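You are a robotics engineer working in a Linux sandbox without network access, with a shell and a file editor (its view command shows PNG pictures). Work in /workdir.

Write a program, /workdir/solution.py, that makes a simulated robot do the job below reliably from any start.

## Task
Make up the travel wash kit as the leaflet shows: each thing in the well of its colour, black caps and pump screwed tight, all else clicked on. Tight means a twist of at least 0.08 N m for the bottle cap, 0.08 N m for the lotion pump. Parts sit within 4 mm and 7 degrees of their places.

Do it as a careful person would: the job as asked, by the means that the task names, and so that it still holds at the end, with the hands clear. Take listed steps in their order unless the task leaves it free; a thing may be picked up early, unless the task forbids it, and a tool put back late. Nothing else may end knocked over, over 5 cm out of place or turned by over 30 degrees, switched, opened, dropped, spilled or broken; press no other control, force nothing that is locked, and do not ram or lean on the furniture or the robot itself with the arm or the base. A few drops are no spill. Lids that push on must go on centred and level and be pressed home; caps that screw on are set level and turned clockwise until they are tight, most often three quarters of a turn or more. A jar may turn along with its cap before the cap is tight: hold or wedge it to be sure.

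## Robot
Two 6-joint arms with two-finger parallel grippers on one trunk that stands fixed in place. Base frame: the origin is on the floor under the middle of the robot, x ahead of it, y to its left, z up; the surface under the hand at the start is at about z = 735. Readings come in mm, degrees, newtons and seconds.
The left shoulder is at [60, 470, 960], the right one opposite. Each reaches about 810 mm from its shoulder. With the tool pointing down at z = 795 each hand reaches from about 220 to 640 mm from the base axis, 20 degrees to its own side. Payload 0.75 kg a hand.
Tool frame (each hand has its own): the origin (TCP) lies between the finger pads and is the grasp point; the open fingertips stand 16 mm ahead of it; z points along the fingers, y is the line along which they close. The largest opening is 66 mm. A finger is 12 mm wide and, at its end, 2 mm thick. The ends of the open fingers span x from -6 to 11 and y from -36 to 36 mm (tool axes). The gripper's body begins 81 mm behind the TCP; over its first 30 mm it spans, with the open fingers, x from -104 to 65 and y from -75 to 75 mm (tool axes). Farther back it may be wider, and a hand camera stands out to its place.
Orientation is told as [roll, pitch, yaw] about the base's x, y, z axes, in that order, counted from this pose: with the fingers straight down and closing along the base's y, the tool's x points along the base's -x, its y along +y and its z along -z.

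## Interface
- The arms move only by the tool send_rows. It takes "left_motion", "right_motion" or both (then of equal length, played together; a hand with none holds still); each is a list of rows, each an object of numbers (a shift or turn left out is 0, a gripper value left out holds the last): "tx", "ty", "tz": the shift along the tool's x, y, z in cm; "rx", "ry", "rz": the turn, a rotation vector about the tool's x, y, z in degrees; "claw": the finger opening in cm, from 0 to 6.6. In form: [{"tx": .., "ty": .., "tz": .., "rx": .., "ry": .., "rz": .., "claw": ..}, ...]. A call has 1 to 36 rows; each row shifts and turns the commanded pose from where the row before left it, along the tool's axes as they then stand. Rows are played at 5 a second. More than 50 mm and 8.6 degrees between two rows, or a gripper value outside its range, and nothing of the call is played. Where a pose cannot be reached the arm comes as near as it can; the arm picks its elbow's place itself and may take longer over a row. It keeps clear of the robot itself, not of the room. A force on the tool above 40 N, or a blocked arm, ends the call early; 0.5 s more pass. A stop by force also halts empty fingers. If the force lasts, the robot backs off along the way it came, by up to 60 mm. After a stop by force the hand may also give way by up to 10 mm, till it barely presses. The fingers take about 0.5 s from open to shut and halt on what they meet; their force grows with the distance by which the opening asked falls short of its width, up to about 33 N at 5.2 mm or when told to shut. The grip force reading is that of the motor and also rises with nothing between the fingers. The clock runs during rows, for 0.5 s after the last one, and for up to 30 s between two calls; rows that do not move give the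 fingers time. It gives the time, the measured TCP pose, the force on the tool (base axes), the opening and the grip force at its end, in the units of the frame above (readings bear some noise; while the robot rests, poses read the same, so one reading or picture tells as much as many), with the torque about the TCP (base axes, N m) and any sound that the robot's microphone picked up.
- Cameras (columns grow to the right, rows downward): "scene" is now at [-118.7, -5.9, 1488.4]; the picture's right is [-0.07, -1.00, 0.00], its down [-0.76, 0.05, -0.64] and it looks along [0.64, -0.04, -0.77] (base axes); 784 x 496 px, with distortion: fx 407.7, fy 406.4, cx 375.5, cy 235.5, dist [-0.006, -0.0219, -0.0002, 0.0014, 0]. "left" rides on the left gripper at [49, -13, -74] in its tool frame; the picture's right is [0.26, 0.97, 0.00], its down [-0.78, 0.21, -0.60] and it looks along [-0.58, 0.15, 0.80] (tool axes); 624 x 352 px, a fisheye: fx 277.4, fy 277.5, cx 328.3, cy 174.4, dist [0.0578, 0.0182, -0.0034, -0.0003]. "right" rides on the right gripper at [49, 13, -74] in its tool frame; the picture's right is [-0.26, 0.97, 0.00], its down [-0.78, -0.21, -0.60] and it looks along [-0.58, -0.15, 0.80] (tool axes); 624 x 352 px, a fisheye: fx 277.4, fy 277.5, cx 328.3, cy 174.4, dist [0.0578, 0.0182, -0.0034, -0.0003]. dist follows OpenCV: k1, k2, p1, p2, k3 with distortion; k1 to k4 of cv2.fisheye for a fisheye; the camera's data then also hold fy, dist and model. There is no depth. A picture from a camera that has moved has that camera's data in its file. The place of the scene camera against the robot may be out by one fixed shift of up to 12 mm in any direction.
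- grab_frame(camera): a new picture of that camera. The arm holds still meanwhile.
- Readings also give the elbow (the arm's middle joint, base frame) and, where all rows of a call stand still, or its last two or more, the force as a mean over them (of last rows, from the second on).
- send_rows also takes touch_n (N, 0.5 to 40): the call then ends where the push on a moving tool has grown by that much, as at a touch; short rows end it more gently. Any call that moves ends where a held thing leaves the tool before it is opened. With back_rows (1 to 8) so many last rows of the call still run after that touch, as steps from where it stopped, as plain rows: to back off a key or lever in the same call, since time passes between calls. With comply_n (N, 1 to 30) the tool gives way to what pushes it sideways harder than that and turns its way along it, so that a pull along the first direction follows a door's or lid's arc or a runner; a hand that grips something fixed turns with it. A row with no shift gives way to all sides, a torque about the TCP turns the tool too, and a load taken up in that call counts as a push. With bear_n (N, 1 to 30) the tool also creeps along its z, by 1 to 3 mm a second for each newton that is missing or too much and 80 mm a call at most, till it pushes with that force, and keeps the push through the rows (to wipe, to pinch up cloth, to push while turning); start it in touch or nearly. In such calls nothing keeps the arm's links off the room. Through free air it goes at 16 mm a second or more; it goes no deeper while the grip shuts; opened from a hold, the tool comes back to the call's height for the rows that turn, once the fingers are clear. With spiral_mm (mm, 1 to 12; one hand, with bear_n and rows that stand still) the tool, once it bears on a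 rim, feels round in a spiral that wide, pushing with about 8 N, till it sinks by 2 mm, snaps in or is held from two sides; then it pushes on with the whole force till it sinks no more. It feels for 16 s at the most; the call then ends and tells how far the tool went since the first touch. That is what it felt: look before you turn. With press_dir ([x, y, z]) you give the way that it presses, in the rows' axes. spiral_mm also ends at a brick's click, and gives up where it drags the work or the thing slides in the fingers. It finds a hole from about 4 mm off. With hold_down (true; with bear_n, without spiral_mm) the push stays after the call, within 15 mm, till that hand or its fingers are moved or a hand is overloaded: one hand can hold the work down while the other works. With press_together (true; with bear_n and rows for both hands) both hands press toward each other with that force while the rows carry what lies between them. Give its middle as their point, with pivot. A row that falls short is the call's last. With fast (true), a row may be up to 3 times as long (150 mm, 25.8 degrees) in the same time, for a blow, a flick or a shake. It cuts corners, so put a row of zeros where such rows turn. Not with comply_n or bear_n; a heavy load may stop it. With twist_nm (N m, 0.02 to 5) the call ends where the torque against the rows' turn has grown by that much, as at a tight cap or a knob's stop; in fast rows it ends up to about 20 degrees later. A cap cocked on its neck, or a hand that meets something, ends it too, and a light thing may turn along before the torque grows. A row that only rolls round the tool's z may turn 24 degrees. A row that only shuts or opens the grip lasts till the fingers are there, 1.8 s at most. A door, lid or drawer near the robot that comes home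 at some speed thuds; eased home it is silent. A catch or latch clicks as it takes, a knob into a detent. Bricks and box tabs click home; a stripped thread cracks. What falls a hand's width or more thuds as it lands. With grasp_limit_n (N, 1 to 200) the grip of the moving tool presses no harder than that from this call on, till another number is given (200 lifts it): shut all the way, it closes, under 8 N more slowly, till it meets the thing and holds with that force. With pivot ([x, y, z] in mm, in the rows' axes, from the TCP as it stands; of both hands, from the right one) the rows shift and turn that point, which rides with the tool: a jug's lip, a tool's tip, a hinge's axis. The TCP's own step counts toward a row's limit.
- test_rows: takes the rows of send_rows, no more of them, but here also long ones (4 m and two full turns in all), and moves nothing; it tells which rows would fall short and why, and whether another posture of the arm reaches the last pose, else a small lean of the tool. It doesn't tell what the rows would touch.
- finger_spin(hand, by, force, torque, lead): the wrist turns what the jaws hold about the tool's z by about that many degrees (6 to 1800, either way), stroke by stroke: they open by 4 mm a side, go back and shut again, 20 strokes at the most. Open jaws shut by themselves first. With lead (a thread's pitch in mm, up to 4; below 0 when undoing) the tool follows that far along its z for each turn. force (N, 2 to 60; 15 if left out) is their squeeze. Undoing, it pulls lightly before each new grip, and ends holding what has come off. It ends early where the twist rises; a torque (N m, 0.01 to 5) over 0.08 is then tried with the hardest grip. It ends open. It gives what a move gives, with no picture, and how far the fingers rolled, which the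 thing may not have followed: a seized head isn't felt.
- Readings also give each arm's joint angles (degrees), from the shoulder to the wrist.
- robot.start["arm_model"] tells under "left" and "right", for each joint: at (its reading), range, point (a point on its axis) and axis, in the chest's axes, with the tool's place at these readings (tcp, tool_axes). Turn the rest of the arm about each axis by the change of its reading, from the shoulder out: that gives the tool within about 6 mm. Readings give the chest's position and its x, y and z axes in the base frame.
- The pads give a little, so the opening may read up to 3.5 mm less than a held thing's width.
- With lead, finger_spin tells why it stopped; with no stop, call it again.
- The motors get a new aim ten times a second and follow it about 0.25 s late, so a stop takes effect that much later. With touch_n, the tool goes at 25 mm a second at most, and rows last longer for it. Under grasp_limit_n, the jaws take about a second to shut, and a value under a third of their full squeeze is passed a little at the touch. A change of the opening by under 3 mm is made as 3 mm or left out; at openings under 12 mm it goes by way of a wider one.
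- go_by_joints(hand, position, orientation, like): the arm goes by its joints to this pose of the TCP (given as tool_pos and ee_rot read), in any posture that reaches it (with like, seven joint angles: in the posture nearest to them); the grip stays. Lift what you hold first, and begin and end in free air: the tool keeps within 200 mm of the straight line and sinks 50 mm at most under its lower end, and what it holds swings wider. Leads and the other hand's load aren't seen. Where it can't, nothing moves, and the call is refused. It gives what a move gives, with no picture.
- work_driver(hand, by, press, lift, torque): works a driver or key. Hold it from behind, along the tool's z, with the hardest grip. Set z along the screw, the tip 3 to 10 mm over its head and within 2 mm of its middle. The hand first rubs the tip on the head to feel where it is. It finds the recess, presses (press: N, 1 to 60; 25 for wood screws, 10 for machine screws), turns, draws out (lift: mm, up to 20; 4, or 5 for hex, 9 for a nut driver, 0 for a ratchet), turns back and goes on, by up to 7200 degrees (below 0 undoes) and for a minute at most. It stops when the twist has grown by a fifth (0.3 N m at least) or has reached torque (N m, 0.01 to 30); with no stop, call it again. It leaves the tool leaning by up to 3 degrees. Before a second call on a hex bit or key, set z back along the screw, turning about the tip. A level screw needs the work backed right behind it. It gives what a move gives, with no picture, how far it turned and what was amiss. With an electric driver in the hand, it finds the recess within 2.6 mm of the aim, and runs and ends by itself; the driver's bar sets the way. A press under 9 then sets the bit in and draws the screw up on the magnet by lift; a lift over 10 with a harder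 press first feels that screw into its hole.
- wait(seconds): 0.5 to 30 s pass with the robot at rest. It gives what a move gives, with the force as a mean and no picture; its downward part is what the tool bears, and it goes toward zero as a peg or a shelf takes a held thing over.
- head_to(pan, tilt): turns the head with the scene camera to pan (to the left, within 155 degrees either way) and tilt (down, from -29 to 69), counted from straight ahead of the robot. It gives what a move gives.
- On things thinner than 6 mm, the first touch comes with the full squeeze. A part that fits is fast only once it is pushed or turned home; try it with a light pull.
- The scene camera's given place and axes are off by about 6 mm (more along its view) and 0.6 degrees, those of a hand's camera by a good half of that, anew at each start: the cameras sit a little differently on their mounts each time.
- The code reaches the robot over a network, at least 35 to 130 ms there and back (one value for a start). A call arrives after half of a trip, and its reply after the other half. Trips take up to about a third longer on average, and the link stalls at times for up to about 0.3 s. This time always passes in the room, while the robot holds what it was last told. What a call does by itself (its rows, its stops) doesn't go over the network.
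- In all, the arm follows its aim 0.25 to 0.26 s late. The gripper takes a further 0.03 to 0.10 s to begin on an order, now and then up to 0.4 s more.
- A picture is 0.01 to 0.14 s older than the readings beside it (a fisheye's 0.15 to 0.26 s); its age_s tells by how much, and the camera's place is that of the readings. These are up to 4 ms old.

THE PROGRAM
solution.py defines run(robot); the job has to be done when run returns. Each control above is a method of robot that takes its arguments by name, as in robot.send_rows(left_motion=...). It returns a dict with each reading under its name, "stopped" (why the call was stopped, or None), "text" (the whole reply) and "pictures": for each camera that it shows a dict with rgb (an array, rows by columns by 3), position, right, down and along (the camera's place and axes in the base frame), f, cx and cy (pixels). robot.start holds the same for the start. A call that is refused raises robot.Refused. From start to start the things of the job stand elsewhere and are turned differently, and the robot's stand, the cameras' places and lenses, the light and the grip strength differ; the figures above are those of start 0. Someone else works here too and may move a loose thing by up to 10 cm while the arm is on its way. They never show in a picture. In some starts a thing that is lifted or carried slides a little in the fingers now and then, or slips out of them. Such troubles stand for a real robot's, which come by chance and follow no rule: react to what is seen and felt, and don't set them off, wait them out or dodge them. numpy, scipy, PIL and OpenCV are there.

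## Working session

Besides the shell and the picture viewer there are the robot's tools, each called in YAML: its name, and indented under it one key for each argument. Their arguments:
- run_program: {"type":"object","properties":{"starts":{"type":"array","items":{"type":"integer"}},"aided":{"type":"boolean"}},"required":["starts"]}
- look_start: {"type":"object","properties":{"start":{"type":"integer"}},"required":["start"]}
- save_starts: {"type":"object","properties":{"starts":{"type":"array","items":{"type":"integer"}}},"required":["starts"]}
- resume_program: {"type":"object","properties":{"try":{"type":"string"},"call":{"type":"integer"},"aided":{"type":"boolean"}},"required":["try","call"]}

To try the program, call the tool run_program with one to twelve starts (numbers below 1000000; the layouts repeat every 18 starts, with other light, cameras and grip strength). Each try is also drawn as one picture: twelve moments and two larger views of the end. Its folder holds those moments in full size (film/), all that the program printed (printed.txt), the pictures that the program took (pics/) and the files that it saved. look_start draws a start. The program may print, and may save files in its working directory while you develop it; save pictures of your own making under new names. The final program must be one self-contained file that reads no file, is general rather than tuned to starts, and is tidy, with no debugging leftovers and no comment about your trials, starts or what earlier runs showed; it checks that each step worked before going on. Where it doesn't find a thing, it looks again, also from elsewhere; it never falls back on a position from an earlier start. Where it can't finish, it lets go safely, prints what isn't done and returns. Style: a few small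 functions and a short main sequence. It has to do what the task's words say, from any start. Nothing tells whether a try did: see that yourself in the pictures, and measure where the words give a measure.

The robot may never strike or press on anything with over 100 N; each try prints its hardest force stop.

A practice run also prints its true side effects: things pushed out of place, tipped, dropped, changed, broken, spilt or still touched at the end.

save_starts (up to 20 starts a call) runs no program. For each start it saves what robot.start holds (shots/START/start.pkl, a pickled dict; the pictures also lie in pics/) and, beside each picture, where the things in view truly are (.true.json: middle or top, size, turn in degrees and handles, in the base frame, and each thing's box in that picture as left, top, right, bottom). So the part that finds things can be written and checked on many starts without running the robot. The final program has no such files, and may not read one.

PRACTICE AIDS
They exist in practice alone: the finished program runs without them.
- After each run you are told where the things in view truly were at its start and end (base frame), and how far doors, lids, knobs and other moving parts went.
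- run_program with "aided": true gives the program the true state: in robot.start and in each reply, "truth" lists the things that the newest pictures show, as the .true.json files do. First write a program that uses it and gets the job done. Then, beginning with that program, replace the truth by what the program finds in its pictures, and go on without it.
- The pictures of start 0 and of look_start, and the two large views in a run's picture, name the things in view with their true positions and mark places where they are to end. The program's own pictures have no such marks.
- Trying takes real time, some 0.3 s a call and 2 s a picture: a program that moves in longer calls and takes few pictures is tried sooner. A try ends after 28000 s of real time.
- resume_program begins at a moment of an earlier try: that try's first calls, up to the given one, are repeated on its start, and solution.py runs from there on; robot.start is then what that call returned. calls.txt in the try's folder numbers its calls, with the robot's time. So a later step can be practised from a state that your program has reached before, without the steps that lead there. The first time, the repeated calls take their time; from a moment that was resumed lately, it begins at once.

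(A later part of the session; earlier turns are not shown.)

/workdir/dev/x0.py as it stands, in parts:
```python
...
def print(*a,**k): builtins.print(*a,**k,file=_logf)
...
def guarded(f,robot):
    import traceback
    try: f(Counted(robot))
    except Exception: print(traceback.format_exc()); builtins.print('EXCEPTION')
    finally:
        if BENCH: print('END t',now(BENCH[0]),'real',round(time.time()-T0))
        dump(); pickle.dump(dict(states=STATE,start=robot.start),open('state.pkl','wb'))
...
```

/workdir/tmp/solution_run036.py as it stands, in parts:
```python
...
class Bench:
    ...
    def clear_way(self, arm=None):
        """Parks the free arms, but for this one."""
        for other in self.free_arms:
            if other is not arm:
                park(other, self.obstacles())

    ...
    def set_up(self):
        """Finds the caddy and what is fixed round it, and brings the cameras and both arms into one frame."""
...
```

View /workdir/tmp/m.png

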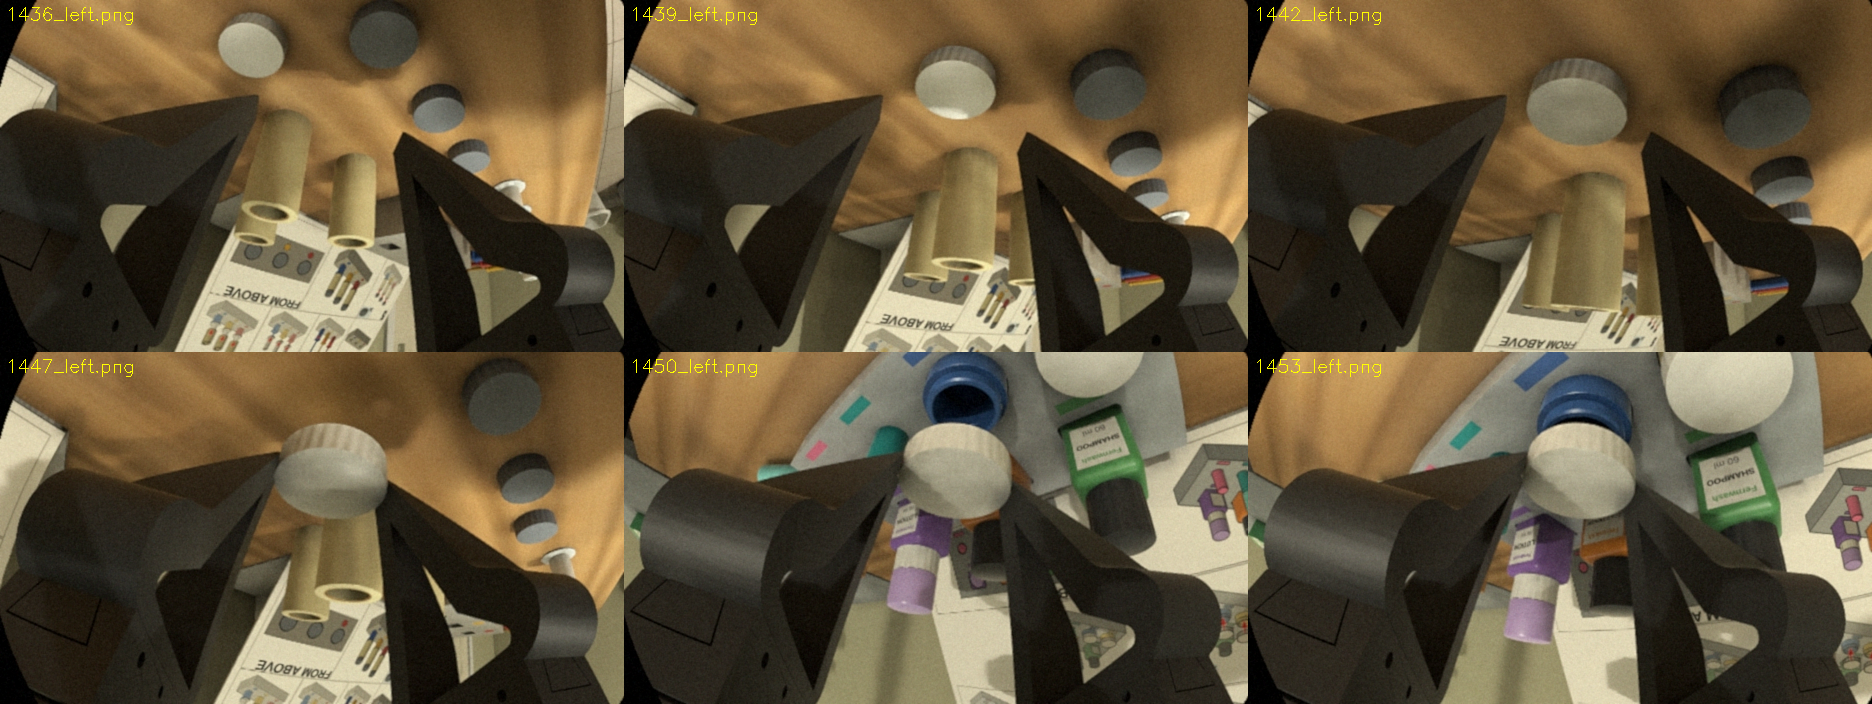

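```bash
cd /workdir && cat > dev/pm.py <<'E'
import cv2,glob,numpy as np,os,sys
run,nums=sys.argv[1],sys.argv[2].split(',')
sc=float(sys.argv[3]) if len(sys.argv)>3 else 0.85
ims=[]
for n in nums:
    f=glob.glob(f'/workdir/runs/{run}/pics/{int(n):03d}_*.png')[0]
    im=cv2.resize(cv2.imread(f),(int(624*sc),int(352*sc)),interpolation=cv2.INTER_AREA); cv2.putText(im,os.path.basename(f),(5,20),0,0.6,(0,255,255),1); ims.append(im)
while len(ims)%3: ims.append(0*ims[0])
cv2.imwrite('/workdir/tmp/m.png',np.vstack([np.hstack(ims[i:i+3]) for i in range(0,len(ims),3)]))
E
python3 dev/pm.py 036_start163 1481,1485,1488,1491,1502,1508,1557,1561,1564
```

```text
(no output)
```

View /workdir/tmp/m.png

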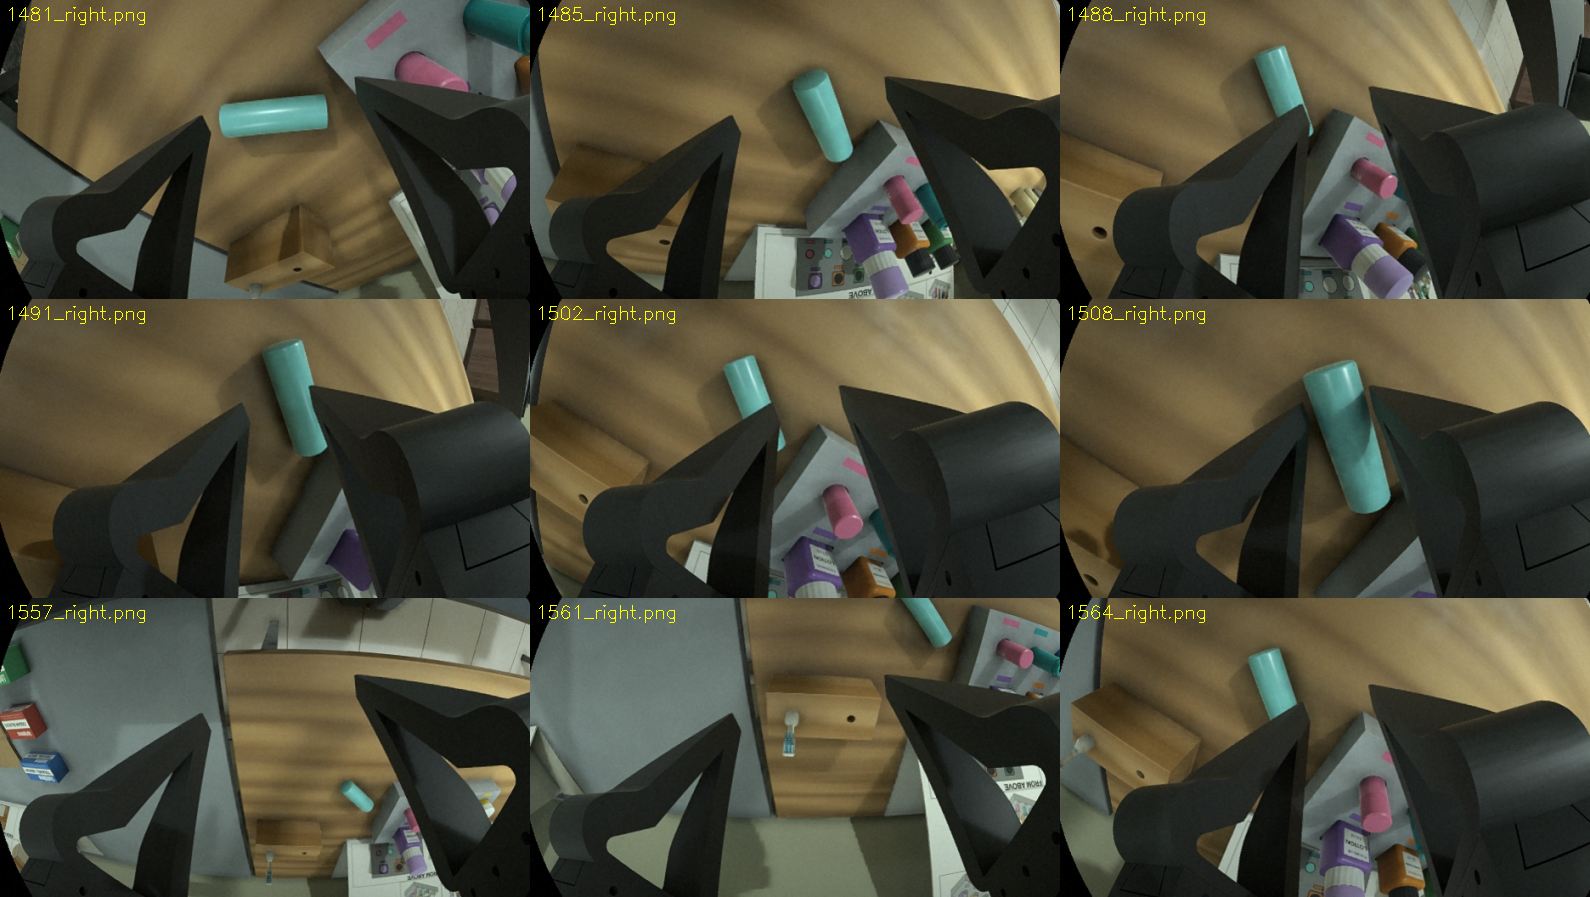

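```bash
cd /workdir && ls dev src && cat dev/off.py && cat dev/build.py && cat src/x0*.py dev/x0*.py 2>/dev/null | head -150; grep -h "search toothbrush head" runs/03[0-5]*/log.txt | sed 's/  */ /g' | cut -d' ' -f5- | awk '{print $1,$2,$3}' | sort | tr '\n' '|'
```

```text
dev:
a1.py
a2.py
a3.py
a4.py
a5.py
a6.py
a7.py
a8.py
a9.py
b1.py
b2.py
b3.py
b4.py
base0.py
build.py
c1.py
c2.py
c3.py
c4.py
c5.py
c6.py
cam0.py
d1.py
d2.py
d3.py
d4.py
d5.py
e1.py
e2.py
e3.py
ed.py
f1.py
fit0.py
g1.py
g2.py
g3.py
g4.py
g5.py
g6.py
g7.py
h1.py
h2.py
k0.py
k1.py
k2.py
k3.py
k4.py
k5.py
kin0.py
lg.sh
lib.py
lint.py
m1.py
m2.py
m3.py
m4.py
m5.py
mont.py
n1.py
n2.py
n3.py
n5.py
odd.sh
off.py
om.py
om2.py
pm.py
pr.sh
prep.py
s1.py
sec.sh
sm.sh
t1.py
t10.py
t11.py
t12.py
t13.py
t14.py
t15.py
t2.py
t3.py
t4.py
t5.py
t6.py
t7.py
t8.py
t9.py
vw.py
x0.py
x1.py
x10.py
x11.py
x12.py
x13.py
x14.py
x15.py
x16.py
x2.py
x3.py
x4.py
x5.py
x6.py
x7.py
x8.py
x9.py

src:
a_geometry.py
b_view.py
c_caddy.py
d_hand.py
e_solid.py
f_things.py
f_tsearch.py
g_arm.py
h_room.py
i_calib.py
j_plan.py
k_bench.py
l_skills.py
m_main.py
# offline bench from a run's state.pkl
import sys,pickle; sys.path.insert(0,'/workdir/dev')
from lib import *
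class FakeRobot:
    class Refused(Exception): pass
    def __init__(s,start): s.start=start
def load(run,k=0,views=True):
    run=sorted(glob.glob(f'/workdir/runs/{run}'))[-1]
    P=pickle.load(open(run+'/state.pkl','rb')); V,_=pickle.load(open(run+'/views.pkl','rb'))
    st=P['states'][k] if isinstance(k,int) else [s for s in P['states'] if s['tag']==k][0]
    b=Bench(FakeRobot(P['start']))
    b.fixtures=[Thing('leaflet',LEAFLET),Thing('leaflet',LEAFLET),Thing('wall',box(100,2000,0,2000))]
    for t,(n,T,p) in zip([b.caddy,b.stand]+b.fixtures+b.strangers+b.things,st['things']): t.T,t.placed=T,p
    for a,e,g in zip(b.arms,st['errors'],st['grey']): a.errors,a.grey=(e if len(e)==14 else np.r_[e[:6],0,0,e[9:]]),g
    b.scene=mkview(st['scene']); own,other=b.fixtures[:2]
    on_table, aside = TABLE[..., 0] > own.T[0, 3] - 335, other.T[1, 3] - TABLE[..., 1]
    b.ours, b.theirs = on_table & (aside > 170), on_table & (aside < 350)
    b.views=[mkview(v) for v in V if views]; b.truth=P['start'].get('truth',[]); b.P=P; b.run=run
    for v in b.views:
        a=b.arms[v.side=='right']; v.T=a.camera(v.read,a.errors); v.grey=a.grey
    return b
def show_all(b,v,things,scale=2):
    im=None
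    for th in things:
        if th.T is not None and th.shape.high<500: im=overlay(v,placed(th.T,th.shape.outline(apply(inverse(th.T),v.eye))),scale=scale,im=im)
    return im
import glob,sys
parts=[open(f).read().rstrip('\n') for f in sorted(glob.glob('/workdir/src/*.py'))]+[open('/workdir/dev/'+f+'.py').read() for f in sys.argv[1:] if f!='final']
s='\n\n\n'.join(parts)+'\n'
if 'final' in sys.argv: s=''.join(l for l in s.splitlines(True) if '#DBG' not in l)
compile(s,'solution.py','exec'); open('/workdir/solution.py','w').write(s); print(len(s.splitlines()),'lines')
import pickle, time
np.set_printoptions(precision=2, suppress=True, linewidth=220)
LOG=[]
import builtins
_logf=open('log.txt','a',buffering=1)
def print(*a,**k): builtins.print(*a,**k,file=_logf)
def show(arm,tag,target=None):
    r=arm.reply; s=arm.side; T=arm.tool
    aimq=backward(s,arm.aim,arm.read)
    txt=[l for l in r['text'].split('\n') if any(w in l.lower() for w in ('sound','click','heard','felt','went','stop','thud','crack'))]
    print(tag,'t',r['time'],'p',T[:3,3],*(('err',T[:3,3]-target[:3,3],to_rotvec(T[:3,:3]@target[:3,:3].T)) if target is not None else ()),'F',np.array(r.get(s+'_mean force',r[s+'_contact_force'])),'M',np.array(r[s+'_moment']),'w',arm.width,r[s+'_grip_force'],r['stopped'] or '')
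    LOG.append((tag,dict(side=s,read=arm.read.copy(),q=arm.q,aim=arm.aim.copy(),aimq=aimq,target=target,way=arm.way.copy(),r={k:v for k,v in r.items() if k not in('truth','pictures')})))
def dump(): pickle.dump(SENT,open('sent.pkl','wb')); pickle.dump(LOG,open('log.pkl','wb')); pickle.dump((VIEWS,DRAWN),open('views.pkl','wb'))
NPIC=[0]
def draw(view,thing,T):
    E=placed(T,thing.outline(apply(inverse(T),view.eye))); im=cv2.resize(np.clip((view.rgb[...,::-1]/255)**.75*255,0,255).astype(np.uint8),None,fx=2,fy=2,interpolation=cv2.INTER_CUBIC)
    uv=view.pixels(E[:,0])*2+.5
    for u in uv: cv2.circle(im,(int(u[0]*16),int(u[1]*16)),10,(255,0,0),-1,cv2.LINE_AA,4)
    c=np.clip(uv.mean(0),[250,220],[998,484]).astype(int) if len(uv) else np.array([624,352])
    im=im[c[1]-220:c[1]+220,c[0]-250:c[0]+250][::-1,::-1].copy(); cv2.putText(im,f'{NPIC[0]} {thing.name}',(4,16),0,.55,(0,255,255),1)
    cv2.imwrite(f'o{NPIC[0]:03d}.jpg',im); DRAWN.append((len(VIEWS)-1,thing.name,T)); print('        ^o',NPIC[0]); NPIC[0]+=1
DRAWN=[]
class Counted:
    def __init__(s,robot,n=0): s.robot=robot; s.start=robot.start; s.Refused=robot.Refused; s.n=n; s.truth=None
    def __getattr__(s,k):
        f=getattr(s.robot,k)
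        def g(**kw):
            s.n+=1; r=f(**kw); s.truth=r.get('truth',s.truth)
            if k!='grab_frame':
                for l in r['text'].split('\n'):
                    if not any(l.startswith(w) for w in ('left_','right_','time','chest','head pan','Truly','truly')) and l.strip() and 'joints allow' not in l and 'stops so far' not in l.lower(): print('      TEXT',s.n,l[:260])
            return r
        return g
def report(view,thing,prior,fitted):
    T,share,count=fitted
    print("      see",thing.name,(T-prior)[:3,3],to_rotvec(T[:3,:3]@prior[:3,:3].T),round(share,2),count); draw(view,thing,T)
VIEWS=[]
_look=Arm.look
def look(self):
    v=_look(self); w=copy.copy(v); w.rgb=cv2.imencode('.jpg',np.clip(v.rgb+.5,0,255).astype(np.uint8),[1,97,cv2.IMWRITE_JPEG_SAMPLING_FACTOR,cv2.IMWRITE_JPEG_SAMPLING_FACTOR_444])[1]; w.clear=cv2.imencode('.png',v.clear.astype(np.uint8))[1]; w.n=NPIC[0]; w.__dict__.pop('likeness',0); w.side=self.side; VIEWS.append(w.__dict__); return v
Arm.look=look
def snap(a,tag=''):
    v=a.look(); im=cv2.resize(np.clip((v.rgb[...,::-1]/255)**.75*255,0,255).astype(np.uint8),None,fx=2,fy=2,interpolation=cv2.INTER_CUBIC)
    c=np.clip(v.pixels(apply(a.tool,FINGERTIP))*2,[250,220],[998,484]).astype(int)
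    im=im[c[1]-220:c[1]+220,c[0]-250:c[0]+250][::-1,::-1].copy(); cv2.putText(im,f'{NPIC[0]} {tag}',(4,16),0,.55,(0,255,255),1)
    cv2.imwrite(f'o{NPIC[0]:03d}.jpg',im); print('      #o',NPIC[0],tag); NPIC[0]+=1; return v

SENT=[]
_send=Arm.send
def send(self,rows,**o):
    r=_send(self,rows,**o); SENT.append((self.side,'send',self.read.copy(),backward(self.side,self.aim,self.read),self.way.copy(),self.push.copy(),self.width,len(rows))); return r
Arm.send=send
_anchor=Arm.anchor
def anchor(self,q=None):
    _anchor(self,q); SENT.append((self.side,'anchor',self.read.copy(),backward(self.side,self.aim,self.read),self.way.copy(),self.push.copy(),self.width,0))
Arm.anchor=anchor
def tr(b,*names,z=750):
    print('   TRUTH',*[f"{t['name'][:12]} {t['centre']} y{t['yaw']} t{t['tilt']};" for t in b.robot.truth if any(n in t['name'] for n in names) and t['centre'][2]>z]) if getattr(b.robot,'truth',None) else 0

_run=run; _assemble=assemble; _set_up=Bench.set_up; STATE=[]; BENCH=[]
def state(b,tag):
    STATE.append(dict(tag=tag,nviews=len(VIEWS),things=[(t.name,t.T,t.placed) for t in [b.caddy,b.stand]+b.fixtures+b.strangers+b.things],errors=[a.errors for a in b.arms],grey=[a.grey for a in b.arms],
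        scene={k:(cv2.imencode('.png',v.astype(np.uint8))[1] if k in('rgb','clear') else v) for k,v in b.scene.__dict__.items() if k!='likeness'},truth=b.robot.truth))
def now(b): return max(a.reply['time'] for a in b.arms)
def assemble(b,th):
    print('=====',th.name,'t',now(b),'call',b.robot.n,'real',round(time.time()-T0)); state(b,th.name); ok=_assemble(b,th); return ok
def set_up(b):
    BENCH.append(b); _set_up(b); state(b,'set up')
Bench.set_up=set_up
T0=time.time()
def guarded(f,robot):
    import traceback
    try: f(Counted(robot))
    except Exception: print(traceback.format_exc()); builtins.print('EXCEPTION')
    finally:
        if BENCH: print('END t',now(BENCH[0]),'real',round(time.time()-T0))
        dump(); pickle.dump(dict(states=STATE,start=robot.start),open('state.pkl','wb'))
def run(robot): guarded(_run,robot)
0.80@552,-364t0 0.71@532,-357t0 |0.81@514,-333t0 0.48@457,-388t0 |0.82@552,-364t0 0.65@527,-359t0 |0.82@570,-348t0 0.78@574,-165t0 |0.82@571,-349t0 0.68@420,-188t0 |0.83@515,-334t0 0.43@315,-387t0 |0.83@550,-357t0 0.68@531,-350t0 |0.84@515,-333t0 0.64@492,-326t0 |0.85@549,-358t0 0.74@529,-350t0 |0.86@514,-333t0 0.64@492,-327t0 |0.88@561,-349t0 0.72@638,-193t0 |0.89@514,-333t0 0.66@494,-325t0 |0.91@565,-349t0 0.74@541,-345t0 |0.93@545,-362t0 0.66@525,-353t0 |0.95@550,-357t0 0.70@531,-351t0 |1.04@491,-263t0 0.55@538,-246t0 |1.04@545,-242t0 0.72@574,408t0 |1.06@541,-308t0 0.69@618,130t0 |1.06@551,-298t0 0.52@292,540t0 |1.07@491,-263t0 0.58@536,-246t0 |1.07@537,-274t0 0.62@535,124t0 |1.07@544,-256t0 0.68@522,-247t0 |1.07@546,-235t0 0.61@561,-239t0 |1.09@488,-262t0 0.65@535,207t0 |1.09@545,-256t0 0.66@519,-246t0 |1.09@593,-316t0 0.65@629,-312t0 |1.10@488,-261t0 0.61@541,512t0 |1.10@546,-236t0 0.75@556,-238t0 |1.11@619,-295t0 0.67@602,-299t0 |1.12@528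,-283t0 0.66@378,547t0 |1.12@537,-273t0 0.62@560,-256t0 |1.12@551,-298t0 0.65@520,89t0 |1.13@490,-263t0 0.66@536,208t0 |1.13@594,-317t0 0.66@629,-312t0 |1.13@594,-317t0 0.67@360,465t0 |1.13@622,-295t0 0.73@600,-299t0 |1.14@539,-361t0 0.64@315,431t0 |1.14@545,-236t0 0.58@600,-171t0 |1.14@545,-242t0 0.67@579,-252t0 |1.15@474,-270t0 0.78@508,-124t0 |1.15@539,-307t0 0.72@633,138t0 |1.16@489,-323t0 0.42@608,-392t0 |1.16@489,-323t0 0.62@585,144t0 |1.17@434,-365t0 0.67@413,-361t0 |1.17@540,-269t0 0.56@569,-261t0 |1.19@434,-365t0 0.70@416,-361t0 |1.19@541,-269t0 0.72@562,-263t0 |1.19@594,-316t0 0.67@626,-311t0 |1.20@552,-298t0 0.71@573,-294t0 |1.22@528,-283t0 0.61@551,-273t0 |1.22@541,-269t0 0.71@562,-263t0 |1.23@541,-270t0 0.73@562,-264t0 |1.24@435,-365t0 0.68@414,-359t0 |1.24@552,-298t0 0.69@576,-296t0 |1.25@435,-365t0 0.74@417,-362t0 |1.25@529,-282t0 0.66@380,547t0 |1.27@529,-282t0 0.68@551,-273t0 |1.36@475,-270t0 0.69@573,171t0 |
```

```bash
cd /workdir && grep "search toothbrush head" runs/03[0-5]*/log.txt | sed 's/  */ /g' | awk '{split($1,a,"start"); split(a[2],b,"/"); print b[1]%18, b[1], $5}' | awk '$3<"1.0"' | sort -n | tr '\n' '|'; cat > dev/x17.py <<'E'
def only_set_up(robot):
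    b=Bench(robot); b.set_up(); b.clear_way()
    builtins.print('missing',[t.name for t in b.things if t.T is None])
def run(robot): guarded(only_set_up,robot)
E
python3 dev/build.py x0 x17; cat dev/lib.py; cat src/e_solid.py
```

```text
1 109 0.82@570,-348t0|1 127 0.82@571,-349t0|1 145 0.88@561,-349t0|1 91 0.91@565,-349t0|8 134 0.85@549,-358t0|8 152 0.83@550,-357t0|8 98 0.95@550,-357t0|9 117 0.89@514,-333t0|9 135 0.83@515,-334t0|9 81 0.81@514,-333t0|9 99 0.84@515,-333t0|9 99 0.86@514,-333t0|13 103 0.80@552,-364t0|13 121 0.93@545,-362t0|13 139 0.82@552,-364t0|2241 lines
import glob, pickle, sys, time, json
for _f in sorted(glob.glob('/workdir/src/*.py')): exec(compile(open(_f).read(), _f, 'exec'))
sys.path.insert(0,'/workdir/dev')
from mont import mont
np.set_printoptions(precision=2, suppress=True, linewidth=200)
def reading_pose(side, r):
    return pose(r[side+'_tool_pos'], Rotation.from_euler('xyz', r[side+'_ee_rot'], degrees=True).as_matrix() @ DOWN)
def reading_q(side, r):
    q=np.delete(np.array(r[side+'_joint angles']),2)*([-1,1,1,-1,1,-1] if side=='left' else 1)
    return q
def truth_caddy(truth):
    t=[t for t in truth if 'caddy' in t['name']][0]
    return pose(np.array(t['centre'])+[0,0,16],turn(Z,t['yaw']))
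def mkview(d):
    v=View.__new__(View); v.__dict__.update(d)
    if v.rgb.ndim==1: v.rgb,v.clear=cv2.imdecode(v.rgb,1),cv2.imdecode(v.clear,0)
    v.rgb=v.rgb.astype(np.float32); v.clear=v.clear.astype(np.float32); return v
def survey_data(S):
    run=sorted(glob.glob(f'/workdir/runs/02[1-9]_start{S}/data.pkl'))[-1][:-9]
    D=pickle.load(open(run+'/data.pkl','rb')); V,_=pickle.load(open(run+'/views.pkl','rb')); D['views']=[mkview(v) for v in V]; return D
def sv(S):
    D=pickle.load(open(f'/workdir/tmp/sv{S}.pkl','rb')); D['views']=[mkview(v) for v in D['views']]; return D
def reg_scene(D,k=1,C=None):
    v=View(D['scene'][k][0])
    G=search_caddy(v,pose([480,0,767],turn(Z,-90)),220,range(-20,21,4),(1,))
    T,share,n=fit_caddy(v,G,(8,8,8,.6,.6,3),(4,3,2,2)); v.T=(D['caddy'] if C is None else C)@inverse(T)@v.T; return v
def overlay(v,edges,scale=2,colour=(255,0,0),im=None):
    if im is None: im=cv2.resize(np.clip((v.rgb[...,::-1]/255)**.8*255,0,255).astype(np.uint8),None,fx=scale,fy=scale,interpolation=cv2.INTER_CUBIC)
    for u in v.pixels(edges[:,0])*scale+(scale-1)/2: cv2.circle(im,(int(u[0]*16),int(u[1]*16)),12,colour,-1,cv2.LINE_AA,4)
    return im
def true_things(D):
    """things with true poses in the calibrated frame"""
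    truth=list(D['truth'])
    for tr in [x[1] for x in D['scene']]+D['hand_truth']:
        for t in tr:
            if not any(t['name']==u['name'] and np.linalg.norm(np.subtract(t['centre'],u['centre']))<5 for u in truth): truth.append(t)
    things=kit(); used=set(); S=D['caddy']@inverse(truth_caddy(truth))
    for th in things:
        for i,t in enumerate(truth):
            if t['name']==th.name and i not in used:
                used.add(i); c=np.array(t['centre'])
                if t['tilt']>45: th.T=S@pose(c,turn(Z,t['yaw'])@turn(Y,90))@pose(-Z*(th.shape.low+th.shape.high)/2)
                else: th.T=S@pose([c[0],c[1],788 if 'head' in th.name else TABLE_Z],turn(Z,t['yaw']))
                th.truth=t; break
    return things
# ---------------------------------------------------------------- shapes

class Solid:
    """A stack of rings (z, half width[, corner radius[, half depth, shift along y]]) with a bore (radius, floor z)."""

    def __init__(self, *rings, bore=None):
        self.rings = np.array([(*r, *(r[1], r[1], 0)[len(r) - 2:]) for r in rings], float)
        self.low, self.high = self.rings[[0, -1], 0]
        self.middle, self.radius = Z * (self.low + self.high) / 2, self.rings[:, 1].max()
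        inner = [(self.high, *[bore[0]] * 3, 0), (bore[1], *[bore[0]] * 3, 0)] if bore else []
        rings = np.array([(self.low, 0, 0, 0, 0), *self.rings, *inner, (bore[1] if bore else self.high, 0, 0, 0, 0)])
        z, half, corner, depth, shift = rings.T[..., None]
        a = np.radians(np.arange(3.75, 360, 7.5))
        x = (half - corner) * np.sign(np.cos(a)) + corner * np.cos(a)
        y = (depth - corner) * np.sign(np.sin(a)) + corner * np.sin(a) + shift
        self.corners = V = np.stack([x, y, z + 0 * x], -1)
        W = np.roll(V, -1, 1)
        N = unit(np.cross(W[1:] - V[:-1], V[1:] - W[:-1]))
        around = np.stack([V[1:-1], W[1:-1], N[:-1], N[1:]], 2)
        upward = np.stack([V[1:], V[:-1], np.roll(N, 1, 1), N], 2)
        self.edges = np.vstack([around.reshape(-1, 4, 3), upward.reshape(-1, 4, 3)])

    def distance(self, points):
        """Roughly how far points lie outside; below 0 inside."""
        z = points[..., 2]
        levels = self.rings[:, 0] + 1e-4 * np.arange(len(self.rings))
        half, corner, depth, shift = (np.interp(z, levels, column) for column in self.rings.T[1:])
        dx, dy = abs(points[..., 0]) - half + corner, abs(points[..., 1] - shift) - depth + corner
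        side = np.hypot(np.maximum(dx, 0), np.maximum(dy, 0)) + np.minimum(np.maximum(dx, dy), 0) - corner
        end = np.maximum(self.low - z, z - self.high)
        return np.where((side > 0) & (end > 0), np.hypot(side, end), np.maximum(side, end))

    def outline(self, eye):
        """The contours and sharp rims in sight from eye, as points, directions and outward normals.

        The normals are short where an edge lies in front of the solid itself, and so may not show.
        """
        a, b, n, m = self.edges.swapaxes(0, 1)
        facing = np.sum(n * (eye - a), 1) > 0, np.sum(m * (eye - a), 1) > 0
        convex = np.sum(np.cross(m, n) * (b - a), 1) > 0
        rim = facing[0] & facing[1] & (np.sum(n * m, 1) < 0.2) & convex
        a, b, n, m = self.edges[(facing[0] != facing[1]) | rim].swapaxes(0, 1)
        counts = np.ceil(np.linalg.norm(b - a, axis=1) / 2.5).astype(int)
        index = np.repeat(np.arange(len(a)), counts)
        share = (np.arange(len(index)) - (np.cumsum(counts) - counts)[index] + 0.5) / counts[index]
        edges = np.stack([a[index] + share[:, None] * (b - a)[index], unit(b - a)[index], unit(n + m)[index]], 1)
        rays = unit(eye - edges[:, :1]) * np.r_[np.geomspace(0.8, 12, 12), 16:72:4][:, None]
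        edges[(self.distance(edges[:, :1] - rays) < -0.25).any(1), 2] *= 0.25
        return edges[(self.distance(edges[:, :1] + rays) > -0.25).all(1)]

    def hull(self):
        return self.corners[1:len(self.rings) + 1, ::4].reshape(-1, 3)


class Joined(Solid):
    """A solid with a smaller one fixed to its side."""

    def __init__(self, *rings, part):
        super().__init__(*rings)
        self.part, self.edges = part, np.vstack([self.edges, part.edges])

    def distance(self, points):
        return np.minimum(super().distance(points), self.part.distance(points))

    def hull(self):
        return np.vstack([super().hull(), self.part.hull()])


def cylinder(radius, height):
    return Solid((0, radius), (height, radius))


def box(half_x, half_y, low, high):
    return Solid((low, half_x, 0.5, half_y), (high, half_x, 0.5, half_y))


def bottle(neck):
    fillet = [(5 - 5 * np.sin(a), 12 + 5 * np.cos(a), 5 * np.cos(a)) for a in np.radians([87, 60, 30, 0])]
    return Solid(*fillet, *[(66 - z, *rest) for z, *rest in fillet[::-1]], (66, neck), (78, neck), bore=(7.1, 60))


def jar(radius, bevel, shoulder, neck, height, bore):
    return Solid((0, radius - bevel), (bevel, radius), (shoulder - bevel, radius), (shoulder, radius - bevel),
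                 (shoulder, neck), (height - 0.5, neck), (height, neck - 0.5), bore=(bore, 5))


def clearances(poses, clusters, obstacles, limit=25.0):
    """For each pose, how near the clusters of points that ride with it come to the obstacles, up to limit."""
    centres = clusters.mean(1)
    radii = 1.2 * np.linalg.norm(clusters - centres[:, None], axis=2).max(1)
    room = np.full(len(poses), limit)
    for thing in obstacles:
        local = inverse(thing.T) @ poses
        R, p = local[:, :3, :3].swapaxes(1, 2), local[:, None, :3, 3]
        near = np.flatnonzero(thing.shape.distance(p[:, 0]) - np.linalg.norm(clusters, axis=2).max() * 1.2 < room)
        i, k = np.nonzero(thing.shape.distance(centres @ R[near] + p[near]) - radii < room[near, None])
        thinness = 2 * max(9.5 - thing.shape.radius, 0)  # a thin thing could pass between the points
        np.minimum.at(room, near[i], thing.shape.distance(clusters[k] @ R[near[i]] + p[near[i]]).min(1) - thinness)
    return room
```

run_program:
  starts: [163,181,199,170,171,175,193]
  aided: true

```text
start 163: the program ran to its end; ended at 230 s after 113 calls; force stops 0; side effects: none; picture: runs/037_start163/film.png
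truly, at the start (base frame, mm): wash kit caddy middle [511.0, -44.0, 751.0], turned -90.0 degrees; shampoo bottle middle [504.0, 317.0, 774.0], turned 142.0 degrees; conditioner bottle middle [349.0, 48.0, 774.0], turned -59.0 degrees; lotion bottle middle [363.0, 168.0, 774.0], turned -29.0 degrees; day cream pot middle [402.0, -312.0, 750.0], turned -11.0 degrees; night cream pot middle [484.0, 119.0, 750.0], turned 162.0 degrees; toothbrush handle middle [413.0, -99.0, 770.0], turned -157.0 degrees; lip balm middle [334.0, -184.0, 766.0], turned 27.0 degrees; bottle nozzle middle [454.0, 276.0, 743.0], turned 176.0 degrees; bottle cap middle [515.0, 207.0, 747.0], turned 149.0 degrees; bottle nozzle middle [603.0, 334.0, 743.0], turned 97.0 degrees; bottle cap middle [456.0, 191.0, 747.0], turned 60.0 degrees; pot lid middle [433.0, 334.0, 740.0], turned 174.0 degrees; pot lid middle [362.0, 307.0, 740.0], turned 32.0 degrees; lotion pump middle [509.0, -219.0, 750.0], turned -143.0 degrees; pump cover middle [343.0, -109.0, 747.0], turned 18.0 degrees
truly, at the end (base frame, mm): wash kit caddy middle [511.0, -44.0, 751.0], turned -90.0 degrees; shampoo bottle middle [504.0, 317.0, 774.0], turned 142.0 degrees; conditioner bottle middle [349.0, 48.0, 774.0], turned -59.0 degrees; lotion bottle middle [363.0, 168.0, 774.0], turned -29.0 degrees; day cream pot middle [402.0, -312.0, 750.0], turned -11.0 degrees; night cream pot middle [484.0, 119.0, 750.0], turned 162.0 degrees; toothbrush handle middle [413.0, -99.0, 770.0], turned -157.0 degrees; lip balm middle [334.0, -184.0, 766.0], turned 27.0 degrees; bottle nozzle middle [454.0, 276.0, 743.0], turned 176.0 degrees; bottle cap middle [515.0, 207.0, 747.0], turned 149.0 degrees; bottle nozzle middle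 [603.0, 334.0, 743.0], turned 97.0 degrees; bottle cap middle [456.0, 191.0, 747.0], turned 60.0 degrees; pot lid middle [433.0, 334.0, 740.0], turned 174.0 degrees; pot lid middle [362.0, 307.0, 740.0], turned 32.0 degrees; lotion pump middle [509.0, -219.0, 750.0], turned -143.0 degrees; pump cover middle [343.0, -109.0, 747.0], turned 18.0 degrees
missing []

start 181: the program ran to its end; ended at 217 s after 112 calls; force stops 0; side effects: none; picture: runs/037_start181/film.png
truly, at the start (base frame, mm): wash kit caddy middle [511.0, -44.0, 751.0], turned -90.0 degrees; shampoo bottle middle [504.0, 317.0, 774.0], turned 142.0 degrees; conditioner bottle middle [349.0, 48.0, 774.0], turned -59.0 degrees; lotion bottle middle [363.0, 168.0, 774.0], turned -29.0 degrees; day cream pot middle [402.0, -312.0, 750.0], turned -11.0 degrees; night cream pot middle [484.0, 119.0, 750.0], turned 162.0 degrees; toothbrush handle middle [413.0, -99.0, 770.0], turned -157.0 degrees; lip balm middle [334.0, -184.0, 766.0], turned 27.0 degrees; bottle nozzle middle [454.0, 276.0, 743.0], turned 176.0 degrees; bottle cap middle [515.0, 207.0, 747.0], turned 149.0 degrees; bottle nozzle middle [603.0, 334.0, 743.0], turned 97.0 degrees; bottle cap middle [456.0, 191.0, 747.0], turned 60.0 degrees; pot lid middle [433.0, 334.0, 740.0], turned 174.0 degrees; pot lid middle [362.0, 307.0, 740.0], turned 32.0 degrees; lotion pump middle [509.0, -219.0, 750.0], turned -143.0 degrees; pump cover middle [343.0, -109.0, 747.0], turned 18.0 degrees
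truly, at the end (base frame, mm): wash kit caddy middle [511.0, -44.0, 751.0], turned -90.0 degrees; shampoo bottle middle [504.0, 317.0, 774.0], turned 142.0 degrees; conditioner bottle middle [349.0, 48.0, 774.0], turned -59.0 degrees; lotion bottle middle [363.0, 168.0, 774.0], turned -29.0 degrees; day cream pot middle [402.0, -312.0, 750.0], turned -11.0 degrees; night cream pot middle [484.0, 119.0, 750.0], turned 162.0 degrees; toothbrush handle middle [413.0, -99.0, 770.0], turned -157.0 degrees; lip balm middle [334.0, -184.0, 766.0], turned 27.0 degrees; bottle nozzle middle [454.0, 276.0, 743.0], turned 176.0 degrees; bottle cap middle [515.0, 207.0, 747.0], turned 149.0 degrees; bottle nozzle middle [603.0, 334.0, 743.0], turned 97.0 degrees; bottle cap middle [456.0, 191.0, 747.0], turned 60.0 degrees; pot lid middle [433.0, 334.0, 740.0], turned 174.0 degrees; pot lid middle [362.0, 307.0, 740.0], turned 32.0 degrees; lotion pump middle [509.0, -219.0, 750.0], turned -143.0 degrees; pump cover middle [343.0, -109.0, 747.0], turned 18.0 degrees
missing []

start 199: the program ran to its end; ended at 227 s after 114 calls; force stops 0; side effects: none; picture: runs/037_start199/film.png
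truly, at the start (base frame, mm): wash kit caddy middle [511.0, -44.0, 751.0], turned -90.0 degrees; shampoo bottle middle [504.0, 317.0, 774.0], turned 142.0 degrees; conditioner bottle middle [349.0, 48.0, 774.0], turned -59.0 degrees; lotion bottle middle [363.0, 168.0, 774.0], turned -29.0 degrees; day cream pot middle [402.0, -312.0, 750.0], turned -11.0 degrees; night cream pot middle [484.0, 119.0, 750.0], turned 162.0 degrees; toothbrush handle middle [413.0, -99.0, 770.0], turned -157.0 degrees; lip balm middle [334.0, -184.0, 766.0], turned 27.0 degrees; bottle nozzle middle [454.0, 276.0, 743.0], turned 176.0 degrees; bottle cap middle [515.0, 207.0, 747.0], turned 149.0 degrees; bottle nozzle middle [603.0, 334.0, 743.0], turned 97.0 degrees; bottle cap middle [456.0, 191.0, 747.0], turned 60.0 degrees; pot lid middle [433.0, 334.0, 740.0], turned 174.0 degrees; pot lid middle [362.0, 307.0, 740.0], turned 32.0 degrees; lotion pump middle [509.0, -219.0, 750.0], turned -143.0 degrees; pump cover middle [343.0, -109.0, 747.0], turned 18.0 degrees
truly, at the end (base frame, mm): wash kit caddy middle [511.0, -44.0, 751.0], turned -90.0 degrees; shampoo bottle middle [504.0, 317.0, 774.0], turned 142.0 degrees; conditioner bottle middle [349.0, 48.0, 774.0], turned -59.0 degrees; lotion bottle middle [363.0, 168.0, 774.0], turned -29.0 degrees; day cream pot middle [402.0, -312.0, 750.0], turned -11.0 degrees; night cream pot middle [484.0, 119.0, 750.0], turned 162.0 degrees; toothbrush handle middle [413.0, -99.0, 770.0], turned -157.0 degrees; lip balm middle [334.0, -184.0, 766.0], turned 27.0 degrees; bottle nozzle middle [454.0, 276.0, 743.0], turned 176.0 degrees; bottle cap middle [515.0, 207.0, 747.0], turned 149.0 degrees; bottle nozzle middle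 [603.0, 334.0, 743.0], turned 97.0 degrees; bottle cap middle [456.0, 191.0, 747.0], turned 60.0 degrees; pot lid middle [433.0, 334.0, 740.0], turned 174.0 degrees; pot lid middle [362.0, 307.0, 740.0], turned 32.0 degrees; lotion pump middle [509.0, -219.0, 750.0], turned -143.0 degrees; pump cover middle [343.0, -109.0, 747.0], turned 18.0 degrees
missing []

start 170: the program ran to its end; ended at 229 s after 113 calls; force stops 0; side effects: none; picture: runs/037_start170/film.png
truly, at the start (base frame, mm): wash kit caddy middle [502.0, -88.0, 751.0], turned -86.0 degrees; shampoo bottle middle [533.0, 102.0, 774.0], turned -81.0 degrees; conditioner bottle middle [604.0, 249.0, 774.0], turned 161.0 degrees; lotion bottle middle [316.0, -113.0, 774.0], turned -154.0 degrees; day cream pot middle [323.0, -23.0, 750.0], turned -106.0 degrees; night cream pot middle [386.0, 9.0, 750.0], turned -17.0 degrees; toothbrush handle middle [328.0, -247.0, 770.0], turned -38.0 degrees; lip balm middle [300.0, -293.0, 766.0], turned 91.0 degrees; bottle nozzle middle [398.0, 184.0, 743.0], turned -98.0 degrees; bottle cap middle [374.0, -84.0, 747.0], turned -71.0 degrees; bottle nozzle middle [528.0, 188.0, 743.0], turned 76.0 degrees; bottle cap middle [391.0, 132.0, 747.0], turned 137.0 degrees; pot lid middle [455.0, 252.0, 740.0], turned -130.0 degrees; pot lid middle [318.0, 69.0, 740.0], turned 162.0 degrees; lotion pump middle [482.0, -363.0, 750.0], turned 67.0 degrees; pump cover middle [341.0, -181.0, 747.0], turned -119.0 degrees
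truly, at the end (base frame, mm): wash kit caddy middle [502.0, -88.0, 751.0], turned -86.0 degrees; shampoo bottle middle [533.0, 102.0, 774.0], turned -81.0 degrees; conditioner bottle middle [604.0, 249.0, 774.0], turned 161.0 degrees; lotion bottle middle [316.0, -113.0, 774.0], turned -154.0 degrees; day cream pot middle [323.0, -23.0, 750.0], turned -106.0 degrees; night cream pot middle [386.0, 9.0, 750.0], turned -17.0 degrees; toothbrush handle middle [328.0, -247.0, 770.0], turned -38.0 degrees; lip balm middle [300.0, -293.0, 766.0], turned 91.0 degrees; bottle nozzle middle [398.0, 184.0, 743.0], turned -98.0 degrees; bottle cap middle [374.0, -84.0, 747.0], turned -71.0 degrees; bottle nozzle middle [528.0, 188.0, 743.0], turned 76.0 degrees; bottle cap middle [391.0, 132.0, 747.0], turned 137.0 degrees; pot lid middle [455.0, 252.0, 740.0], turned -130.0 degrees; pot lid middle [318.0, 69.0, 740.0], turned 162.0 degrees; lotion pump middle [482.0, -363.0, 750.0], turned 67.0 degrees; pump cover middle [341.0, -181.0, 747.0], turned -119.0 degrees
missing []

start 171: the program ran to its end; ended at 215 s after 113 calls; force stops 0; side effects: none; picture: runs/037_start171/film.png
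truly, at the start (base frame, mm): wash kit caddy middle [456.0, -82.0, 751.0], turned -90.0 degrees; shampoo bottle middle [648.0, 226.0, 774.0], turned 18.0 degrees; conditioner bottle middle [396.0, 226.0, 774.0], turned 79.0 degrees; lotion bottle middle [328.0, -46.0, 774.0], turned -20.0 degrees; day cream pot middle [410.0, -260.0, 750.0], turned 174.0 degrees; night cream pot middle [379.0, 127.0, 750.0], turned 60.0 degrees; toothbrush handle middle [488.0, 77.0, 770.0], turned 40.0 degrees; lip balm middle [361.0, -186.0, 766.0], turned -149.0 degrees; bottle nozzle middle [294.0, -100.0, 743.0], turned 39.0 degrees; bottle cap middle [306.0, 279.0, 747.0], turned -153.0 degrees; bottle nozzle middle [359.0, 62.0, 743.0], turned -154.0 degrees; bottle cap middle [576.0, 236.0, 747.0], turned -150.0 degrees; pot lid middle [435.0, 320.0, 740.0], turned -109.0 degrees; pot lid middle [512.0, 230.0, 740.0], turned 156.0 degrees; lotion pump middle [299.0, -194.0, 750.0], turned 100.0 degrees; pump cover middle [365.0, -350.0, 747.0], turned -11.0 degrees
truly, at the end (base frame, mm): wash kit caddy middle [456.0, -82.0, 751.0], turned -90.0 degrees; shampoo bottle middle [648.0, 226.0, 774.0], turned 18.0 degrees; conditioner bottle middle [396.0, 226.0, 774.0], turned 79.0 degrees; lotion bottle middle [328.0, -46.0, 774.0], turned -20.0 degrees; day cream pot middle [410.0, -260.0, 750.0], turned 174.0 degrees; night cream pot middle [379.0, 127.0, 750.0], turned 60.0 degrees; toothbrush handle middle [488.0, 77.0, 770.0], turned 40.0 degrees; lip balm middle [361.0, -186.0, 766.0], turned -149.0 degrees; bottle nozzle middle [294.0, -100.0, 743.0], turned 39.0 degrees; bottle cap middle [306.0, 279.0, 747.0], turned -153.0 degrees; bottle nozzle middle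 [359.0, 62.0, 743.0], turned -154.0 degrees; bottle cap middle [576.0, 236.0, 747.0], turned -150.0 degrees; pot lid middle [435.0, 320.0, 740.0], turned -109.0 degrees; pot lid middle [512.0, 230.0, 740.0], turned 156.0 degrees; lotion pump middle [299.0, -194.0, 750.0], turned 100.0 degrees; pump cover middle [365.0, -350.0, 747.0], turned -11.0 degrees
missing []

start 175: the program ran to its end; ended at 214 s after 113 calls; force stops 0; side effects: none; picture: runs/037_start175/film.png
truly, at the start (base frame, mm): wash kit caddy middle [505.0, -123.0, 751.0], turned -87.0 degrees; shampoo bottle middle [376.0, 238.0, 774.0], turned -120.0 degrees; conditioner bottle middle [360.0, 121.0, 774.0], turned -131.0 degrees; lotion bottle middle [517.0, 224.0, 774.0], turned 43.0 degrees; day cream pot middle [491.0, 148.0, 750.0], turned 7.0 degrees; night cream pot middle [310.0, 58.0, 750.0], turned -83.0 degrees; toothbrush handle middle [304.0, -188.0, 770.0], turned 149.0 degrees; lip balm middle [362.0, -189.0, 766.0], turned -90.0 degrees; bottle nozzle middle [373.0, -233.0, 743.0], turned -49.0 degrees; bottle cap middle [343.0, 178.0, 747.0], turned 166.0 degrees; bottle nozzle middle [514.0, 53.0, 743.0], turned -89.0 degrees; bottle cap middle [454.0, 287.0, 747.0], turned 177.0 degrees; pot lid middle [644.0, 300.0, 740.0], turned 96.0 degrees; pot lid middle [347.0, -78.0, 740.0], turned 124.0 degrees; lotion pump middle [358.0, -347.0, 750.0], turned -66.0 degrees; pump cover middle [375.0, -5.0, 747.0], turned -39.0 degrees
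truly, at the end (base frame, mm): wash kit caddy middle [505.0, -123.0, 751.0], turned -87.0 degrees; shampoo bottle middle [376.0, 238.0, 774.0], turned -120.0 degrees; conditioner bottle middle [360.0, 121.0, 774.0], turned -131.0 degrees; lotion bottle middle [517.0, 224.0, 774.0], turned 43.0 degrees; day cream pot middle [491.0, 148.0, 750.0], turned 7.0 degrees; night cream pot middle [310.0, 58.0, 750.0], turned -83.0 degrees; toothbrush handle middle [304.0, -188.0, 770.0], turned 149.0 degrees; lip balm middle [362.0, -189.0, 766.0], turned -90.0 degrees; bottle nozzle middle [373.0, -233.0, 743.0], turned -49.0 degrees; bottle cap middle [343.0, 178.0, 747.0], turned 166.0 degrees; bottle nozzle middle [514.0, 53.0, 743.0], turned -89.0 degrees; bottle cap middle [454.0, 287.0, 747.0], turned 177.0 degrees; pot lid middle [644.0, 300.0, 740.0], turned 96.0 degrees; pot lid middle [347.0, -78.0, 740.0], turned 124.0 degrees; lotion pump middle [358.0, -347.0, 750.0], turned -66.0 degrees; pump cover middle [375.0, -5.0, 747.0], turned -39.0 degrees
missing []

start 193: the program ran to its end; ended at 220 s after 112 calls; force stops 0; side effects: none; picture: runs/037_start193/film.png
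truly, at the start (base frame, mm): wash kit caddy middle [505.0, -123.0, 751.0], turned -87.0 degrees; shampoo bottle middle [376.0, 238.0, 774.0], turned -120.0 degrees; conditioner bottle middle [360.0, 121.0, 774.0], turned -131.0 degrees; lotion bottle middle [517.0, 223.0, 774.0], turned 43.0 degrees; day cream pot middle [491.0, 147.0, 750.0], turned 7.0 degrees; night cream pot middle [310.0, 58.0, 750.0], turned -83.0 degrees; toothbrush handle middle [304.0, -189.0, 770.0], turned 149.0 degrees; lip balm middle [362.0, -190.0, 766.0], turned -90.0 degrees; bottle nozzle middle [373.0, -233.0, 743.0], turned -49.0 degrees; bottle cap middle [343.0, 178.0, 747.0], turned 166.0 degrees; bottle nozzle middle [514.0, 52.0, 743.0], turned -89.0 degrees; bottle cap middle [454.0, 287.0, 747.0], turned 177.0 degrees; pot lid middle [644.0, 300.0, 740.0], turned 96.0 degrees; pot lid middle [347.0, -79.0, 740.0], turned 124.0 degrees; lotion pump middle [358.0, -347.0, 750.0], turned -66.0 degrees; pump cover middle [375.0, -5.0, 747.0], turned -39.0 degrees
truly, at the end (base frame, mm): wash kit caddy middle [505.0, -123.0, 751.0], turned -87.0 degrees; shampoo bottle middle [376.0, 238.0, 774.0], turned -120.0 degrees; conditioner bottle middle [360.0, 121.0, 774.0], turned -131.0 degrees; lotion bottle middle [517.0, 223.0, 774.0], turned 43.0 degrees; day cream pot middle [491.0, 147.0, 750.0], turned 7.0 degrees; night cream pot middle [310.0, 58.0, 750.0], turned -83.0 degrees; toothbrush handle middle [304.0, -189.0, 770.0], turned 149.0 degrees; lip balm middle [362.0, -190.0, 766.0], turned -90.0 degrees; bottle nozzle middle [373.0, -233.0, 743.0], turned -49.0 degrees; bottle cap middle [343.0, 178.0, 747.0], turned 166.0 degrees; bottle nozzle middle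 [514.0, 52.0, 743.0], turned -89.0 degrees; bottle cap middle [454.0, 287.0, 747.0], turned 177.0 degrees; pot lid middle [644.0, 300.0, 740.0], turned 96.0 degrees; pot lid middle [347.0, -79.0, 740.0], turned 124.0 degrees; lotion pump middle [358.0, -347.0, 750.0], turned -66.0 degrees; pump cover middle [375.0, -5.0, 747.0], turned -39.0 degrees
missing []
```

```bash
cd /workdir && grep "search toothbrush head" runs/037*/log.txt; for n in "shampoo bottle" "conditioner bottle" "lotion bottle" "bottle nozzle" "lotion pump" "bottle cap" "pump cover" "day cream pot" "night cream pot" "toothbrush handle" "lip balm" "pot lid" "brush cover"; do echo -n "$n: "; for f in runs/03[1-7]*/log.txt; do awk '/=====/{exit} {print}' $f | grep "search $n"; done | sed "s/.*search $n//; s/@[^ ]*//g" | awk '{print $1, $1-$2}' > tmp/sc.txt; echo -n "low: "; sort -n tmp/sc.txt | head -5 | cut -d' ' -f1 | tr '\n' ' '; echo -n " margin: "; cut -d' ' -f2 tmp/sc.txt | sort -n | head -6 | tr '\n' ' '; echo; done
```

```text
runs/037_start163/log.txt:   search toothbrush head 0.76@568,-349t0 0.74@551,-344t0 
runs/037_start170/log.txt:   search toothbrush head 0.82@551,-358t0 0.64@530,-350t0 
runs/037_start171/log.txt:   search toothbrush head 0.94@509,-332t0 0.63@472,60t0 
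runs/037_start175/log.txt:   search toothbrush head 1.06@542,-361t0 0.71@632,99t0 
runs/037_start181/log.txt:   search toothbrush head 0.86@566,-348t0 0.66@377,497t0 
runs/037_start193/log.txt:   search toothbrush head 0.79@551,-365t0 0.76@535,-359t0 
runs/037_start199/log.txt:   search toothbrush head 0.94@565,-348t0 0.60@416,-192t0 
shampoo bottle: low: 0.93 1.05 1.07 1.11 1.12  margin: 0.11 0.11 0.13 0.15 0.15 0.15 
conditioner bottle: low: 0.95 0.99 1.00 1.01 1.04  margin: 0.03 0.03 0.04 0.04 0.05 0.07 
lotion bottle: low: 1.12 1.12 1.15 1.15 1.15  margin: 0.11 0.13 0.14 0.16 0.16 0.17 
bottle nozzle: low: 1.13 1.17 1.18 1.19 1.19  margin: 0 0 0.01 0.01 0.01 0.01 
lotion pump: low: 1.23 1.26 1.28 1.28 1.28  margin: 0.22 0.31 0.31 0.31 0.33 0.34 
bottle cap: low: 1.25 1.29 1.32 1.32 1.32  margin: 0 0 0 0 0 0.01 
pump cover: low: 1.04 1.07 1.11 1.14 1.18  margin: 0.31 0.31 0.31 0.33 0.33 0.34 
day cream pot: low: 1.07 1.09 1.13 1.15 1.16  margin: 0.25 0.3 0.31 0.32 0.34 0.34 
night cream pot: low: 1.01 1.08 1.14 1.20 1.23  margin: 0.18 0.21 0.22 0.26 0.27 0.27 
toothbrush handle: low: 1.35 1.36 1.40 1.40 1.41  margin: 0.23 0.23 0.24 0.25 0.26 0.27 
lip balm: low: 1.16 1.17 1.18 1.19 1.21  margin: 0.08 0.11 0.11 0.13 0.14 0.14 
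pot lid: low: 1.26 1.29 1.29 1.29 1.32  margin: 0 0 0.01 0.02 0.02 0.02 
brush cover: low: 1.38 1.42 1.43 1.49 1.50  margin: 0.12 0.17 0.19 0.2 0.22 0.22 
```

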